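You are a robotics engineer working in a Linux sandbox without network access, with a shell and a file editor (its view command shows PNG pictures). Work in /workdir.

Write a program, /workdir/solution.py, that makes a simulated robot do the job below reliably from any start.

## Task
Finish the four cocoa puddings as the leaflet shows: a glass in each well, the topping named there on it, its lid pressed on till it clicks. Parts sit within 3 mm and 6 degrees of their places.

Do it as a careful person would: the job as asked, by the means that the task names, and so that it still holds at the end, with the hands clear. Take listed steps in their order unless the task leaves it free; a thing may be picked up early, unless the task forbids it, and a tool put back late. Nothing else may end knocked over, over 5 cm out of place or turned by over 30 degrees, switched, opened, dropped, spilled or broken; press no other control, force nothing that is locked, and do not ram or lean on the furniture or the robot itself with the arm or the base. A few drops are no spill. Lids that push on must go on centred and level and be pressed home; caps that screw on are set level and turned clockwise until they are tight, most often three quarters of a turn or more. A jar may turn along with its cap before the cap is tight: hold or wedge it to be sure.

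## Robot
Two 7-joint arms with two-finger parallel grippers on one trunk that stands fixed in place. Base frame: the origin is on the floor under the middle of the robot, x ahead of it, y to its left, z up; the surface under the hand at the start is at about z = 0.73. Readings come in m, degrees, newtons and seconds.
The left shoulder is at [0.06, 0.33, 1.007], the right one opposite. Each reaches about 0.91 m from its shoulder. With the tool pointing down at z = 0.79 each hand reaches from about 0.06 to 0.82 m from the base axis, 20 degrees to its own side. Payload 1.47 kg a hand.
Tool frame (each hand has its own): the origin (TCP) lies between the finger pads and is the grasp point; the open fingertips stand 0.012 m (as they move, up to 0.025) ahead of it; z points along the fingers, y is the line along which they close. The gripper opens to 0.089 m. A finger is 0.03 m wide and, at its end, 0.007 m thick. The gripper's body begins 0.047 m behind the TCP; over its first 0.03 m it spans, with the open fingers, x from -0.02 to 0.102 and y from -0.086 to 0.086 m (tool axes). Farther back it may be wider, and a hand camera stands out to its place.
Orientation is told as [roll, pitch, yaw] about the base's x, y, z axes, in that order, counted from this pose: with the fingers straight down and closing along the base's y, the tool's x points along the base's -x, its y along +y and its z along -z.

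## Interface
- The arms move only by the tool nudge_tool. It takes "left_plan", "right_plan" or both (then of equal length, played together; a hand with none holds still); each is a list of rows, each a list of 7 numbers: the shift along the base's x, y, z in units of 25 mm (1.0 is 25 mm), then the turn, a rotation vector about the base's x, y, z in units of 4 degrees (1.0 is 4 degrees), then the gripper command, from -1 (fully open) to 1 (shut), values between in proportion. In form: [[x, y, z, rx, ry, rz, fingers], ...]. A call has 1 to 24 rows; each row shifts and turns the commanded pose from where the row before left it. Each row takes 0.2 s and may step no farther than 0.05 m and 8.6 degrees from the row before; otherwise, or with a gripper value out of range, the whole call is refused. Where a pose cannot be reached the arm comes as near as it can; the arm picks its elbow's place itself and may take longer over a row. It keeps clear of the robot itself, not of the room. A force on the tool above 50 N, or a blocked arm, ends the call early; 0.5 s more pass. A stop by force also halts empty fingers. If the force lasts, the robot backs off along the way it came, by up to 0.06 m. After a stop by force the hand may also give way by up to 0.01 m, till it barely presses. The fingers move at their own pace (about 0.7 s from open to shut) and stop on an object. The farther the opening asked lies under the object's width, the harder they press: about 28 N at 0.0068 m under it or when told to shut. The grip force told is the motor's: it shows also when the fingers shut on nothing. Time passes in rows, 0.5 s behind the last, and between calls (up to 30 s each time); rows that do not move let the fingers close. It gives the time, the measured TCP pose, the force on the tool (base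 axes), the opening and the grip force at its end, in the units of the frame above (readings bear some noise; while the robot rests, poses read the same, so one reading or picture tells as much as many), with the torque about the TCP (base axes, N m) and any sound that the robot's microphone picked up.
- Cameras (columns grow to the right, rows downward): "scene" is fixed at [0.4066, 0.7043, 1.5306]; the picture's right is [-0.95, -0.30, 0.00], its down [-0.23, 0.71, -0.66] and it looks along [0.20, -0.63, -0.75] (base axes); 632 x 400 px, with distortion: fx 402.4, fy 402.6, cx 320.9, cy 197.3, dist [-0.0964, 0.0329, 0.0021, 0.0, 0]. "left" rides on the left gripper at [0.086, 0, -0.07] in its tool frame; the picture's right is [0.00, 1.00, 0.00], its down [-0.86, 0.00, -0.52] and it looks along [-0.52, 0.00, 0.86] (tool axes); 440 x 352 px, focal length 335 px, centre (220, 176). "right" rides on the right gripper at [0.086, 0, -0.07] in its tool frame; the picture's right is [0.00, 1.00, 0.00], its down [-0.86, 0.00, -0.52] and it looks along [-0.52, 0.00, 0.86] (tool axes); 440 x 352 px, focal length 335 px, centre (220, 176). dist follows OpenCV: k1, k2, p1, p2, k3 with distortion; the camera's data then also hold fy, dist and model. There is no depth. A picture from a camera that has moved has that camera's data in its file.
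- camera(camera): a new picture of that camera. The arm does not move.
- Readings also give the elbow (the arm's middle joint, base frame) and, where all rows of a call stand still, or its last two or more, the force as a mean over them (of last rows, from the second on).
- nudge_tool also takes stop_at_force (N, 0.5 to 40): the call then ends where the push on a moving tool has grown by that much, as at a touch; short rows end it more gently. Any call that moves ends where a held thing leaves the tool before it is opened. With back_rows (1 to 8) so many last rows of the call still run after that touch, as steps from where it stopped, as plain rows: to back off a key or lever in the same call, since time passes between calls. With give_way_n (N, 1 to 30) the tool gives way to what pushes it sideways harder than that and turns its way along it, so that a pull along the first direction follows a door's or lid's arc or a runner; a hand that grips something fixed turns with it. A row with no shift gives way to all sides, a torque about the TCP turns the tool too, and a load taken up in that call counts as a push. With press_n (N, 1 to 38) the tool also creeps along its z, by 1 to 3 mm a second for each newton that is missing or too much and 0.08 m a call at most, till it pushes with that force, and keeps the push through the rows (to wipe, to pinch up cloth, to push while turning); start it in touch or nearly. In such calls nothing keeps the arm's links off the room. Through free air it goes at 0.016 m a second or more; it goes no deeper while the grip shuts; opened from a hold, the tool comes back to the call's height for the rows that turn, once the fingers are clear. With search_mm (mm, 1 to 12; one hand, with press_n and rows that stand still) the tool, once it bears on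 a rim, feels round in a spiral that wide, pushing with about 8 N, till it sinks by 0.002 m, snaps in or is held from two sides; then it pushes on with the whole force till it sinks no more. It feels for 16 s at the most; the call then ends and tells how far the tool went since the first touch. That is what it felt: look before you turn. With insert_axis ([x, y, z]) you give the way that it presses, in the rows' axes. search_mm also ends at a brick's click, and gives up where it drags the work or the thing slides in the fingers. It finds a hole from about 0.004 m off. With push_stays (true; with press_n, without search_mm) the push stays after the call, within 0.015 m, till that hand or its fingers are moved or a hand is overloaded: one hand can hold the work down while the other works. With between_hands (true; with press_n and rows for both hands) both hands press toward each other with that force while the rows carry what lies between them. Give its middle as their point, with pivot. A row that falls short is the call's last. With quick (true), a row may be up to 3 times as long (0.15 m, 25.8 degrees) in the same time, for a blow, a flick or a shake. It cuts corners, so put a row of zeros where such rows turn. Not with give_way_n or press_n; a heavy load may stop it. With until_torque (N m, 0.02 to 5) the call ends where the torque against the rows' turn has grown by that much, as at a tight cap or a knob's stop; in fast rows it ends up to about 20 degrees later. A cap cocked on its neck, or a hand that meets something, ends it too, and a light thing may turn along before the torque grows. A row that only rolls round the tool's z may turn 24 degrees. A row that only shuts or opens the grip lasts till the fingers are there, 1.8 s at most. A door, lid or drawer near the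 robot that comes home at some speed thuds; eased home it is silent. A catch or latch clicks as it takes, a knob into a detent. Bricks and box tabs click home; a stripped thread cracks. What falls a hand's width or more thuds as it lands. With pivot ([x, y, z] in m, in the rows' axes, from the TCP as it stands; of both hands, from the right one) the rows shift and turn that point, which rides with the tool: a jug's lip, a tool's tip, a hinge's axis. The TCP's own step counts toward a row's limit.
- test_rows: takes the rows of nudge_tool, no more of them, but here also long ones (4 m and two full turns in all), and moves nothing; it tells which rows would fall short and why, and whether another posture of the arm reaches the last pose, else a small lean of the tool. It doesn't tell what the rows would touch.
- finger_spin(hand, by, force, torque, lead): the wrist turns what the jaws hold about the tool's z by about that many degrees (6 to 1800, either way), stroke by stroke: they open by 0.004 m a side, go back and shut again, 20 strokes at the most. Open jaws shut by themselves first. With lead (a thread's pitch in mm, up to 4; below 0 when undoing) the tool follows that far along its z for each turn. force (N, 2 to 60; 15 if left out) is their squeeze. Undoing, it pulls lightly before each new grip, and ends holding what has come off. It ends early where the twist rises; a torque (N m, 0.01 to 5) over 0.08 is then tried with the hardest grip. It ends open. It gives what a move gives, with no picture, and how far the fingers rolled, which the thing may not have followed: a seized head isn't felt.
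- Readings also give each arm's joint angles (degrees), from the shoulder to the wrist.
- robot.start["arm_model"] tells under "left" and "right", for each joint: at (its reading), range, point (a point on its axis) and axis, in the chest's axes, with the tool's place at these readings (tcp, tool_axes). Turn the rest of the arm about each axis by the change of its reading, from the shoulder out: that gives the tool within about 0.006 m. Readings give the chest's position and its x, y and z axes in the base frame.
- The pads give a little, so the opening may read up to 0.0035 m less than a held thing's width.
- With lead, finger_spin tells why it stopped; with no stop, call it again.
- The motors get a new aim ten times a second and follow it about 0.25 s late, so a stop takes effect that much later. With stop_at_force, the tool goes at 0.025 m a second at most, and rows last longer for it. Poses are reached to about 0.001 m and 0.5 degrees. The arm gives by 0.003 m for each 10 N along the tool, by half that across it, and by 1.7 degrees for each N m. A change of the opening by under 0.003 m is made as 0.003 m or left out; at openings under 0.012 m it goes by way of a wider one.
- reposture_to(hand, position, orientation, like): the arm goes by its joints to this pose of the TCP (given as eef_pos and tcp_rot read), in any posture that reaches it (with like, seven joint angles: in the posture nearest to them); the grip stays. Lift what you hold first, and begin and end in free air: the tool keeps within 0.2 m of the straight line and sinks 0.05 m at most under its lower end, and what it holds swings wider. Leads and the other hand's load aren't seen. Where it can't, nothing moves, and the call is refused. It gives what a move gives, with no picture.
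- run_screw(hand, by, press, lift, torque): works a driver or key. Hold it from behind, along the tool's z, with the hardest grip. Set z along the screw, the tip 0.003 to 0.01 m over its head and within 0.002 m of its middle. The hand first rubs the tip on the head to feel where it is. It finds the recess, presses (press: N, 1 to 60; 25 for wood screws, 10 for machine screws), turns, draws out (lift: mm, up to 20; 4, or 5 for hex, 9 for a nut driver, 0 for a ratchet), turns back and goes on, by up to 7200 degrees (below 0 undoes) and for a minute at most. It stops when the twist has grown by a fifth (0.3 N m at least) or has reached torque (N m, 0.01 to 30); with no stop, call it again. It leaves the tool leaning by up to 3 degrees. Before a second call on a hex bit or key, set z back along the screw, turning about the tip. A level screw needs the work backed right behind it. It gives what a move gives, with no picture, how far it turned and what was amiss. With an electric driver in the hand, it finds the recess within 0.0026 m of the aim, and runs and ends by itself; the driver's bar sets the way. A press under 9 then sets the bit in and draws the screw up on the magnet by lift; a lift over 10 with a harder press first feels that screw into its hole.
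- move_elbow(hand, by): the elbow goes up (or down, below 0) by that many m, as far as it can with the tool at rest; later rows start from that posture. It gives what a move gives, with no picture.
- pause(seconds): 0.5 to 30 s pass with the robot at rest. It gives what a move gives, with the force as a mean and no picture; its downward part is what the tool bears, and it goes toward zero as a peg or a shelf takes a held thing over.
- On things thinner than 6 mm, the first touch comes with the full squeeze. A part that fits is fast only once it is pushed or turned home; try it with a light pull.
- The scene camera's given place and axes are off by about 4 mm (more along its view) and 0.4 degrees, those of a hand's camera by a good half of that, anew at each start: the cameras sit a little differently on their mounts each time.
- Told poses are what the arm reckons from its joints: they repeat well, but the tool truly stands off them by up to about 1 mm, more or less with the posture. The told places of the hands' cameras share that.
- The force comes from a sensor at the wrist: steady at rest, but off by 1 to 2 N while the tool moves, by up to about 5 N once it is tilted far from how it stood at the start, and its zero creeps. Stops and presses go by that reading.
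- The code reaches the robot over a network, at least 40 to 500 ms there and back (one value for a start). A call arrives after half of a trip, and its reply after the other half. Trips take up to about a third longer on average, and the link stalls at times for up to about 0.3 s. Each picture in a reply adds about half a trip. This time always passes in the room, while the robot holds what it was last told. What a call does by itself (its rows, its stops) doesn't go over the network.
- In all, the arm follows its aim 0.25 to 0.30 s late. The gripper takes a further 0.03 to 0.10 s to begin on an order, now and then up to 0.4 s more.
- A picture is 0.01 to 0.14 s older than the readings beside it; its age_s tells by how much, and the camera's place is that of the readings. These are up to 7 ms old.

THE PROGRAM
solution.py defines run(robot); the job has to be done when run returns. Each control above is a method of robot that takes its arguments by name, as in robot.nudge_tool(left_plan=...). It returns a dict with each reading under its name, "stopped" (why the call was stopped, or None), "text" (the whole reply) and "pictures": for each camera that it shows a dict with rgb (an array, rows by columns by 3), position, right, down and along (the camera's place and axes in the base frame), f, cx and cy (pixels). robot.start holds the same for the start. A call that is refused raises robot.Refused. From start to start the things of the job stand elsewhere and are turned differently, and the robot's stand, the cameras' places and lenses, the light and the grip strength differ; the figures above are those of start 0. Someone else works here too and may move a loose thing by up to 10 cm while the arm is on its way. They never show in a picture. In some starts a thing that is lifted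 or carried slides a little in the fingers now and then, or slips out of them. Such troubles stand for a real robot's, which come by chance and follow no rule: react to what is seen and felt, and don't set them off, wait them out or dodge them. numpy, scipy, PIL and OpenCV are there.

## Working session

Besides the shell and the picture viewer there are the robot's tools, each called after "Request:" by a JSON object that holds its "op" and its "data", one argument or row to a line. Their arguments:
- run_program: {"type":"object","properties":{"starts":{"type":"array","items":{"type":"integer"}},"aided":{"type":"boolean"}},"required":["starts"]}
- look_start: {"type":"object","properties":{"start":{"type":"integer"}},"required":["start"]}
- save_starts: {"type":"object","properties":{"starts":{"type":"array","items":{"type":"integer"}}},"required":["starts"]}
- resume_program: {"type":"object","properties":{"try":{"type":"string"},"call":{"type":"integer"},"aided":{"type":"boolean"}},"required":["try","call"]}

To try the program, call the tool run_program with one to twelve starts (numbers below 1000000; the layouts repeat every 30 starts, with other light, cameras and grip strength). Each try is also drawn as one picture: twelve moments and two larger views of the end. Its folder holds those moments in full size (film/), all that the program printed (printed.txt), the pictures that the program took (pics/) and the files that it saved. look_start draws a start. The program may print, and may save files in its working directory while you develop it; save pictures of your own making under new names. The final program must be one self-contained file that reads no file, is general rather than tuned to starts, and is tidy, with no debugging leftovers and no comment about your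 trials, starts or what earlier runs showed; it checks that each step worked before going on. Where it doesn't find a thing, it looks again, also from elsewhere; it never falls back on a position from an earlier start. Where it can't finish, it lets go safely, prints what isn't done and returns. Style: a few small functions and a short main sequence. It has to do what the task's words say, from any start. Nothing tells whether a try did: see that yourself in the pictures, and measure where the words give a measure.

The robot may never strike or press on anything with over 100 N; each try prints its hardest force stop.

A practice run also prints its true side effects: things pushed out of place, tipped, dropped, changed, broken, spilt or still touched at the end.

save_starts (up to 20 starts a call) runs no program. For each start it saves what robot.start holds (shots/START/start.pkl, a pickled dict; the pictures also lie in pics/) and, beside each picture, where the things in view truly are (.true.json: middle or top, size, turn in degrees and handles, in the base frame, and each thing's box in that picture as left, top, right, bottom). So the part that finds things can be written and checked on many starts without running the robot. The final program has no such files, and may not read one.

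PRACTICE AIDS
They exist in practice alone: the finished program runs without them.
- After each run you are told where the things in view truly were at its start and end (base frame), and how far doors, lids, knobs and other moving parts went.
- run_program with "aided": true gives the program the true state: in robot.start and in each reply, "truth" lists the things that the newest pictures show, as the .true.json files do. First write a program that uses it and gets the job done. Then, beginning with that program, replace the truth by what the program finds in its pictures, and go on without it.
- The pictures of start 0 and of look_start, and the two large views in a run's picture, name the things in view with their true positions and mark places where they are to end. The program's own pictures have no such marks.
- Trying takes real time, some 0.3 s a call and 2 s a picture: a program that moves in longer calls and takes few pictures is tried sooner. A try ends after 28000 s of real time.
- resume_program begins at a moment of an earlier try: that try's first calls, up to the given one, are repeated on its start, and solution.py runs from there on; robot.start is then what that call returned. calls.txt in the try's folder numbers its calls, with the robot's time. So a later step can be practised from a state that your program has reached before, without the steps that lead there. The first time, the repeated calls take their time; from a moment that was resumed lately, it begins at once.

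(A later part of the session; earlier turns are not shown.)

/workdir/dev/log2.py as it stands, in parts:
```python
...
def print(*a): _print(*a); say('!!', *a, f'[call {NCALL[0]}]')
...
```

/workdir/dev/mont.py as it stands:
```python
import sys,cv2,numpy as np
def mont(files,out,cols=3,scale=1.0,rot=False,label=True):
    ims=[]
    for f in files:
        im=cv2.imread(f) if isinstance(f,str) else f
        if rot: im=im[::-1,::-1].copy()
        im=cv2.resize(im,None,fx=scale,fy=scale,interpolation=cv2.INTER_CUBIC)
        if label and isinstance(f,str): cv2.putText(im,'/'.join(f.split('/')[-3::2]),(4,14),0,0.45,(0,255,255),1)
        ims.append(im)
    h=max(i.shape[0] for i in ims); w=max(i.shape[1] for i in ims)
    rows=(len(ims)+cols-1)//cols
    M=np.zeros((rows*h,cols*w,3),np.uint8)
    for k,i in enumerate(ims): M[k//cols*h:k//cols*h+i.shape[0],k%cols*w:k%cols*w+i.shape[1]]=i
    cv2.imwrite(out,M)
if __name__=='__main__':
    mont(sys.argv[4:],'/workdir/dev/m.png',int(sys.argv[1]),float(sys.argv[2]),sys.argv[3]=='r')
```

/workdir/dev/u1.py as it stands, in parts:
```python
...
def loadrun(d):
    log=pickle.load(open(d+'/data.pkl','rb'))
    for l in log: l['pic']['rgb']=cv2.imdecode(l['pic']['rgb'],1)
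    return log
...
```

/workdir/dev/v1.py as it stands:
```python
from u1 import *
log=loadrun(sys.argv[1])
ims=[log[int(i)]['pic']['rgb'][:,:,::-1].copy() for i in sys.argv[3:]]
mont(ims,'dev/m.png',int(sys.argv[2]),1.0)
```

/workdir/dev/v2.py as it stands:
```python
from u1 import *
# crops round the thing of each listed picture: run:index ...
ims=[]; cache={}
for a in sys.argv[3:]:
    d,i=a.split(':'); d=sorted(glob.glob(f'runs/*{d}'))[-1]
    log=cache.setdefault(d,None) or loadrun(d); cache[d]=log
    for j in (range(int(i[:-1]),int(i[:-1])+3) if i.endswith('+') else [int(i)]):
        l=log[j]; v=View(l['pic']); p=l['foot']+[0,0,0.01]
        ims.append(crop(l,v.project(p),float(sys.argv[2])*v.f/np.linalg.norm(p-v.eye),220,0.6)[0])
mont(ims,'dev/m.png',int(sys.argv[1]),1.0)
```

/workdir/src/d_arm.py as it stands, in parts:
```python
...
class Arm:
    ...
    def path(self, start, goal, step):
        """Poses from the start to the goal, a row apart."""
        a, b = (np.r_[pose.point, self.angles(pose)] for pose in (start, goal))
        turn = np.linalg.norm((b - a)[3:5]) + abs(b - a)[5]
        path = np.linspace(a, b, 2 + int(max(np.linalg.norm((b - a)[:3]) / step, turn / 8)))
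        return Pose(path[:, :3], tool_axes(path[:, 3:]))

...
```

```bash
cd /workdir; grep -hE "DROP|READY|name|mishap|SURVEY|Error|SLIP" runs/015_start*/dev.txt | cut -c1-260
```

```text
SURVEY#0 12 [  0.678   0.012 266.181] lid:644,-294 lid:664,-198 lid:674,-414 lid:760,-274 gla:604,278 gla:712,186 gla:596,184 gla:718,278 str:552,-384 mac:540,-308 mer:492,-216 tru:670,-134
DROP glass [ 0.47  -0.018  0.776] axis [-0.477  0.839  0.262]
DROP glass [0.395 0.089 0.766] axis [0.755 0.602 0.262]
mishap the left hand found no way
READY at call 119
SURVEY#29 12 [  0.678   0.012 266.146] lid:644,-294 lid:664,-198 lid:674,-414 lid:760,-274 gla:594,186 gla:716,278 gla:406,92 gla:456,-12 str:552,-384 mac:540,-308 mer:492,-216 tru:672,-132
{'name': 'glass of cocoa pudding', 'centre': [0.46, -0.006, 0.756], 'size': [0.052, 0.052, 0.062], 'yaw': -151.0, 'tilt': 90, 'foot_top_z': [0.727, 0.785]} [-0.477  0.839  0.262]
{'name': 'glass of cocoa pudding', 'centre': [0.403, 0.09, 0.756], 'size': [0.052, 0.052, 0.062], 'yaw': -53.0, 'tilt': 90, 'foot_top_z': [0.719, 0.793]} [0.755 0.602 0.262]
SURVEY#0 12 [  0.652   0.068 270.216] lid:648,-354 lid:616,-148 lid:716,-148 lid:656,-236 gla:570,228 gla:648,304 gla:568,312 gla:670,226 str:620,-70 mac:814,-240 mer:744,-246 tru:778,-298
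DROP glass [0.457 0.041 0.774] axis [-0.852  0.449  0.269]
mishap the left hand fell short
mishap the left hand fell short
READY at call 149
SURVEY#33 12 [  0.653   0.068 270.251] lid:648,-354 lid:616,-148 lid:656,-236 lid:716,-148 gla:572,316 gla:670,226 gla:466,72 gla:592,-52 str:622,-70 mac:812,-240 mer:744,-246 tru:774,-298
{'name': 'glass of cocoa pudding', 'centre': [0.466, 0.089, 0.756], 'size': [0.052, 0.052, 0.062], 'yaw': 64.0, 'tilt': 90, 'foot_top_z': [0.724, 0.788]} [-0.852  0.449  0.269]
```

```bash
cd /workdir && for s in 18 97 93 103; do echo $s; grep -o "held err.*" runs/014_start$s/dev.txt | sed 's/held err//' | tr '\n' ' '; echo; grep -c MOVE runs/014_start$s/dev.txt; done; grep -E "mishap|\[[0-9]+\] |MOVE|let go" runs/015_start109/dev.txt | cut -c1-170; python3 - <<'E'
import sys; sys.path.insert(0,'dev')
from u1 import *
for s in (102,109):
    log=loadrun(f'runs/015_start{s}'); print([i for i,l in enumerate(log) if 'dropaxis' in l])
E
python3 dev/v2.py 6 0.06 015_start102:41+ 015_start102:44+ 015_start109:45+
```

```text
18
 [-2.   0.4  0.6] T1  [-1.6  0.4  0.2] T0  [-2.6  0.7  0.2] T1  [-2.9  1.9 -1.2] T0  [ 0.7 -0.9  0.3] T1  [ 0.3 -1.   0.3] T0  [-0.6 -0.3 -0.1] T1  [-46.6  74.6  39.7] T0  [-0.3 -0.2 -0.4] T0  [-0.1 -1.3  0.2] T0  [ 0.1 -0.7  0.2] T1  [ 0.3 -0.1  0.4] T0 
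16
97
 [-0.6  1.   0. ] T0  [-0.7  0.9  0.3] T1  [-2.1  0.7 -0.3] T0  [0.1 1.8 0.1] T0  [0.3 0.3 0.8] T0  [ 0.1 -0.4 -0.3] T1  [0.4 0.6 0.2] T1  [-70.2  71.7  39.4] T0  [-74.9  76.8  34.7] T0  [-0.4  0.5  0.3] T0  [-0.   0.2  0.9] T1  [ 0.8 -1.   0.7] T0  [-0.2 -0.1  0.6] T0 
17
93
 [-3.1  2.1  0. ] T0  [-2.3  0.3  0.5] T0  [-3.1  2.2  1. ] T0  [-2.6  0.9  0.1] T0  [-1.6  1.  -0.4] T1  [-0.6 -0.1  0.2] T1  [ 0.8 -1.   0.1] T1  [-73.   72.4  39.5] T0  [-78.   76.   34.5] T0  [-78.5  75.8  35.3] T0  [-1.3  0.  -0. ] T0  [-1.7  0.7  0.7] T0  [-0.7  0.7  0.6] T1  [-2.3  0.1 -0.4] T0 
20
103
 [-0.   1.7 -0.2] T1  [-0.9  1.3 -0.1] T1  [-2.1  1.7 -0.4] T0  [-2.   2.7 -0. ] T0  [-0.8  1.3 -0.4] T0  [-0.5  0.8  0.2] T0  [ 0.6 -0.4 -0.5] T0  [-0.4  0.1 -0.6] T0  [-64.8   4.9  40. ] T0  [-61.9   9.   34.5] T0  [-58.4  10.9  34.5] T0  [-1.2  0.7 -0.5] T1  [ 0.1 -1.3  0.2] T0  [-0.2 -1.7 -0.5] T0  [ 0.2 -0.3  0.4] T0 
23
  MOVE call 34 cost 0.0 left [-10 -15   0] -> [-28  60   0] at [0.44 0.05 0.73] hold [ 0. -5.]
  let go foot [0.484 0.027 0.766] lean 74 F [-0.1  0.4 -2.3] q [ 87  53 -42 155   6 -68  40]
  MOVE call 63 cost 0.0 left [10 55  0] -> [-38 -20   0] at [0.45 0.04 0.73] hold [-8. -1.]
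mishap the left hand fell short
  let go foot [0.41  0.071 0.819] lean 75 F [ 0.3  0.  -2. ] q [ 80  40 -54  98  28  80 -22]
  MOVE call 94 cost 0.0 left [  0 -15   0] -> [-30  60   0] at [0.41 0.18 0.73] hold [-0. -5.]
mishap the left hand fell short
   [114] nudge_tool stopped in row 10 (left hand): TOUCH; the commanded pose now  [0.1, -0.5, -1.8] 
  let go foot [0.567 0.315 0.74 ] lean 0 F [ 0.1 -0.5 -1.8] q [ -4  32   7 101  -4  62   5]
[41, 42, 43, 44, 45, 46]
[45, 46, 47]
```

View /workdir/dev/m.png

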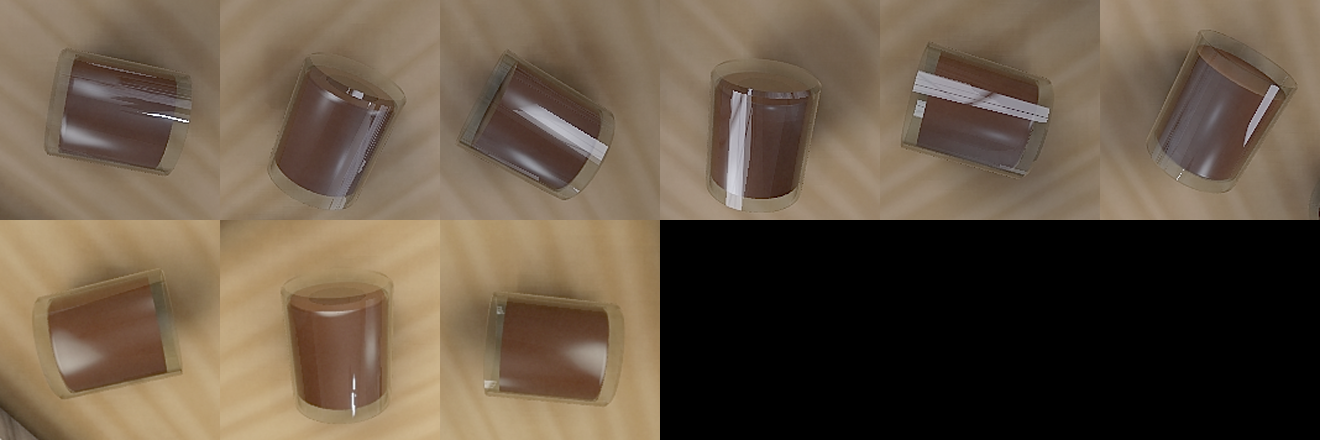

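```bash
cd /workdir && grep -l test_rows dev/*.py runs/*/solution.py | head; grep -h -B1 -A3 test_rows dev/*.py | head -30; grep -h -i "fall short\|test_rows\|would" runs/*/printed.txt | head -5 | cut -c1-600; cat dev/u8.py | head -30
```

```text
runs/004_start0/solution.py
{'stopped': None, 'text': 'right hand would fall short: row 1 (row 1: the arm is stretched; short by 0.146 m and 0.0 degrees; no clear posture reaches the last pose from here)', 'right hand would fall short': 'row 1 (row 1: the arm is stretched; short by 0.146 m and 0.0 degrees; no clear posture reaches the last pose from here)', 'pictures': {}}
from u1 import *
import u1
def ang(R):
    a=Rotation.from_matrix(R*(1,-1,-1)).as_euler('ZYX',degrees=True)*(1,-1,1); return a.round().astype(int)
for d in sys.argv[1:]:
    log,off=prep(d); sc=mkscene(log,off); print(d)
    for L in groups(log,('close',)):
        th=sc.loose[L[0]['id']]
        try: f=locate(sc,[mkview(l,off) for l in L],th); th.foot,th.axis=f.foot,f.axis
        except Mishap: pass
    wells=np.argsort([-laid(WELLS, sc.block)[w][0] for w in range(4)])
    for name,w in [('glass',w) for w in wells]+[(n,sc.menu.index(n)) for n in TOPPINGS]+[('lid',w) for w in wells]:
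        th=nearest(sc,name,w); t0=time.time(); s=f'{name:10s} {th.foot.round(2)} L{th.lean:3.0f}'
        for k in range(3):
            m=plan_serving(sc,th,sc.seat(name,w)) if th.lean<1 else None
            if m: s+=f' | {m.cost:.1f} {m.arm.side[0]} {ang(m.grasp.axes)} {ang(m.release.axes)[0]} in {((th.at(th.kind.waist)-m.grasp.point)@m.grasp.axes*1000-[0,0,fingertip(th.kind.width)*1000]).round()[::2]}'
            if m and m.cost<12: break
            m=plan_staging(sc,th); D=u1.DBG6; n=Thing(th.name,th.foot,th.axis); n.follow(m.grasp,m.release)
            s+=f' | STAGE {m.cost:.1f} {m.arm.side[0]} {ang(m.grasp.axes)} {ang(m.release.axes)} hold {D[0][2:]*1000} left {n.lean:.0f} drop {(n.hull()[:,2].min()-sc.level(n.foot))*1000:.0f} at {n.foot.round(2)[:2]}'
            th.foot=at_height(n.foot[:2],sc.level(n.foot)); th.axis=UP
        print(s,f'{time.time()-t0:.1f}s'); sc.loose.remove(th); sc.served[w].append(name)
```

```bash
cd /workdir && python3 dev/v1.py runs/014_start103 3 12 13 14
```

```text
(no output)
```

View /workdir/dev/m.png

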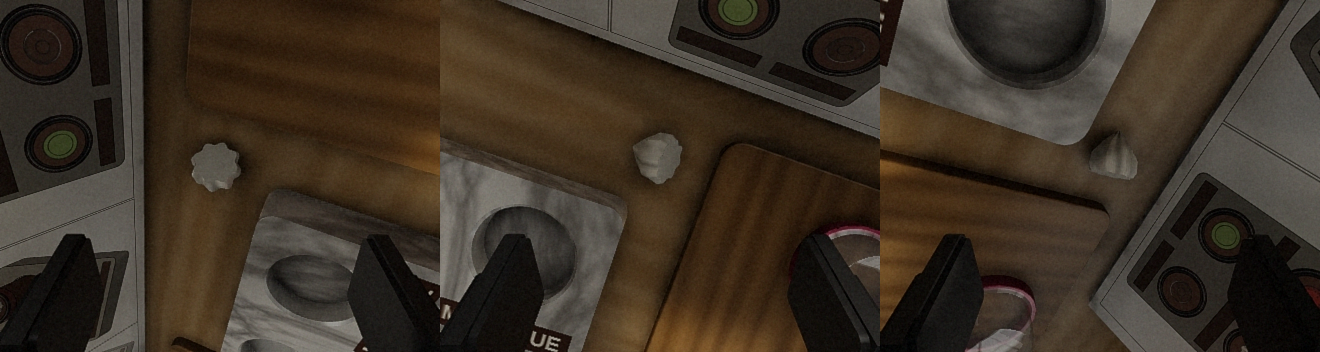

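```bash
cd /workdir && awk '/== meringue/{f=1} /== truffle/{exit} f{print}' runs/014_start103/dev.txt | grep -v SURVEY | cut -c1-150; grep -A8 "== macaron" runs/014_start103/dev.txt | cut -c1-150;  awk '/== strawberry/{f=1} /== truffle/{exit} f{print}' runs/014_start93/dev.txt | cut -c1-150
```

```text
== meringue well 1 t=506.6 call 280
 inspect#74 r [ 0.792 -0.085  0.746] lean 124 round 0.79 mis 0.30 n107 err [-0.7 -1.   0.8] T122
  staging meringue cost inf way [  60.    -180.      -0.012    0.001] tilt -25
!! Trying again: no hand can take the meringue where it is [call 290]
== meringue well 1 t=564.0 call 318
 inspect#89 r [ 0.792 -0.085  0.745] lean 125 round 0.81 mis 0.26 n107 err [-0.5 -1.1  0.4] T122
  staging meringue cost inf way [  60.    -180.      -0.012    0.001] tilt -25
!! Trying again: no hand can take the meringue where it is [call 326]
== meringue well 1 t=632.2 call 354
 inspect#104 r [ 0.792 -0.085  0.745] lean 123 round 0.80 mis 0.21 n108 err [-0.8 -1.1  0.8] T122
  staging meringue cost inf way [  60.    -180.      -0.012    0.001] tilt -25
!! Trying again: no hand can take the meringue where it is [call 362]
== meringue well 1 t=705.2 call 390
 inspect#119 r [ 0.792 -0.085  0.745] lean 125 round 0.81 mis 0.23 n108 err [-0.7 -1.1  0.1] T122
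  staging meringue cost inf way [  60.    -180.      -0.012    0.001] tilt -25
!! Trying again: no hand can take the meringue where it is [call 398]
== meringue well 1 t=770.8 call 426
 inspect#134 r [ 0.792 -0.085  0.746] lean 127 round 0.80 mis 0.26 n107 err [-0.7 -0.9  0.4] T122
  staging meringue cost 9.5 way [ 240.    -130.      -0.004    0.001] tilt -25
  MOVE call 434 cost 9.5 right [-71   1  23] -> [ 80 -25   0] at [0.46 0.01 0.76] hold [-4. -1.]
  refit#137 d [-0.1 -0.4] mis 0.18 n36 err [-0.8 -1.3  0.4] T122
  gripped 24.0 1.7N q [ 44  70 -44  65  58  40  63]
  carried foot z 0.841 24.0 1.7N
  let go foot [0.46  0.006 0.745] lean 105 F [-0.3  0.6  0.3] q [ 72  48 -34  90  11  69 -42]
 inspect#138 r [ 0.459 -0.001  0.745] lean 123 round 0.78 mis 0.21 n108 err [-0.2 -0.6  0.9] T122
  staging meringue cost 4.4 way [260.    100.     -0.004   0.001] tilt 65
  MOVE call 471 cost 4.4 left [-102  -23    2] -> [-40  65   0] at [0.44 0.01 0.76] hold [-4. -1.]
  refit#141 d [-1.   0.4] mis 0.20 n36 err [-1.2 -0.2  0.9] T122
  gripped 24.0 0.9N q [ 26  40  27 101 -40  64 -29]
  carried foot z 0.763 24.0 1.7N
  let go foot [0.459 0.003 0.738] lean 35 F [-0.9 -0.1  0.1] q [ 70  60 -30 144   1 -81  29]
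 inspect#142 l [0.454 0.004 0.73 ] lean 0 round 0.93 mis 0.29 n108 err [-2.  -0.6  0. ] T0
  MOVE call 508 cost 3.2 left [-40  30   0] -> [-30  30   0] at [ 0.72 -0.03  0.83] hold [-12.  -1.]
  refit#145 d [0.8 0.1] mis 0.28 n36 err [-1.1 -0.5  0. ] T0
  gripped 23.2 1.1N q [ 60  28 -31 138 -51 -21  49]
  carried foot z 0.828 23.2 2.3N
  block d [-0.1  1.6] share 0.78 err [-1.4  0.7] held err [-0.8  1.3 -0.4] T0
  let go foot [ 0.721 -0.028  0.794] lean 1 F [-1.   0.   0.2] q [  9  51  25  81 -36  24  20]
 inspect#147 r [ 0.721 -0.028  0.794] lean 0 round 0.86 mis 0.30 n99 err [-0.2 -0.9  0. ] T0
  block d [ 1.2 -1.2] share 0.56 err [-0.3 -0.5] 
  OFFSET 2.5 [-2.1  1.3  0. ]
  MOVE call 553 cost 5.7 left [-30  35   0] -> [-30  35   0] at [ 0.72 -0.03  0.83] hold [-12.  -3.]
  refit#150 d [-0.7  0.4] mis 0.19 n36 err [-0.9 -0.4  0. ] T0
  gripped 23.6 0.7N q [ 12  48  18  87 -37  13  24]
  carried foot z 0.830 23.6 1.1N
  block d [-1.3  1.4] share 0.81 err [-1.6  1. ] held err [-0.5  0.8  0.2] T0
  let go foot [ 0.721 -0.028  0.794] lean 0 F [-0.8  0.6  0.7] q [ 11  49  19  86 -38  14  24]
 inspect#152 r [ 0.721 -0.029  0.794] lean 0 round 0.88 mis 0.27 n99 err [-0.8 -0.3  0. ] T0
  block d [ 1.3 -1.4] share 0.56 err [-0.3 -0.5] 
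  OFFSET 1.7 [-1.7 -0.1  0. ]
== strawberry well 0 t=1092.0 call 598
 inspect#155 r [ 0.641 -0.386  0.73 ] lean 0 round 0.96 mis 0.34 n108 err [-0.3 -0.2  0. ] T0
  MOVE call 608 cost 9.1 right [-90  25   0] -> [30 25  0] at [0.72 0.06 0.83] hold [-12.  -1.]
  refit#158 d [-0.3  0.2] mis 0.16 n36 err [-0.6 -0.   0. ] T0
  gripped 25.6 0.7N q [ 38  49 -43 101   9  42  89]
  carried foot z 0.828 25.6 0.6N
  block d [-0.3 -0.4] share 0.73 err [-0.6 -0.9] held err [ 0.6 -0.4 -0.5] T0
  let go foot [0.722 0.058 0.794] lean 0 F [-0.2  1.1 -0.3] q [35 53 -6 70  8 32 -4]
 inspect#160 l [0.72  0.058 0.794] lean 0 round 0.90 mis 0.17 n108 err [-1.7 -0.   0. ] T0
  block d [-0.6  0.7] share 0.67 err [-1.2 -0.2] 
  OFFSET 1.7 [-1.3 -1.1  0. ]
== macaron well 2 t=2066.9 call 1149
 inspect#281 r [ 0.511 -0.221  0.737] lean 40 round 0.69 mis 0.12 n108 err [-0.4 -0.3  0.3] T40
  staging macaron cost 1.1 way [  0.    -25.      0.      0.005] tilt -20
  MOVE call 1157 cost 1.1 right [ 0 15  0] -> [ 70 -20   0] at [0.46 0.01 0.76] hold [-0. -5.]
  refit#284 d [0.  0.1] mis 0.02 n36 err [-0.4 -0.2  0.3] T40
  gripped 30.0 0.7N q [ 24  14 -10 145 -10   7  24]
  carried foot z 0.771 30.0 0.8N
  let go foot [0.46  0.002 0.731] lean 5 F [-0.1  0.8  0.6] q [ 37  40   7  94 -15  65 -17]
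 inspect#285 r [0.459 0.001 0.73 ] lean 0 round 0.92 mis 0.06 n108 err [ 0.1 -0.2  0. ] T0
== strawberry well 0 t=417.8 call 251
 inspect#52 l [ 0.435 -0.045  0.75 ] lean 142 round 0.67 mis 0.19 n108 err [-2.3 -0.2 -0.9] T139
  staging strawberry cost 6.2 way [170.    110.     -0.004   0.001] tilt 65
  MOVE call 260 cost 6.2 left [174 -32  -2] -> [-40  65   0] at [ 0.49 -0.02  0.77] hold [-4. -1.]
  refit#55 d [3.8 0.1] mis 0.42 n36 err [ 1.4 -0.1 -0.9] T139
  gripped 25.2 1.0N q [ 63  24 -14 128 -72  19 -67]
  carried foot z 0.770 25.2 1.0N
   [282] nudge_tool stopped in row 7 (left hand): the arm was blocked (forearm o  [0.5, 0.9, 1.6] 
  let go foot [ 0.507 -0.026  0.753] lean 45 F [0.5 0.9 1.6] q [ -56  113   68  135 -175   49   62]
 inspect#56 l [ 0.502 -0.023  0.74 ] lean 0 round 0.92 mis 0.24 n108 err [-1.8 -0.2  0. ] T0
  MOVE call 295 cost 4.1 left [-40  30   0] -> [-10  30   0] at [0.67 0.2  0.83] hold [-12.  -3.]
  refit#59 d [-0.3 -0.1] mis 0.22 n36 err [-2.1 -0.4  0. ] T0
  gripped 25.2 1.9N q [ 37  28   0 132  -8 -10   5]
  carried foot z 0.828 25.2 1.5N
  block d [-0.3 -0.1] share 0.85 err [-1.4  0.2] held err [-0.6 -0.1  0.2] T1
  let go foot [0.673 0.203 0.794] lean 0 F [0.  0.3 0.4] q [ 12  27  -1 119  -5   4   6]
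 inspect#61 l [0.673 0.203 0.794] lean 0 round 0.88 mis 0.26 n108 err [-1.1  0.4  0. ] T0
  block d [ 0.2 -0. ] share 0.60 err [-1.2  0.2] 
  OFFSET 0.6 [-0.4 -0.4  0. ]
```

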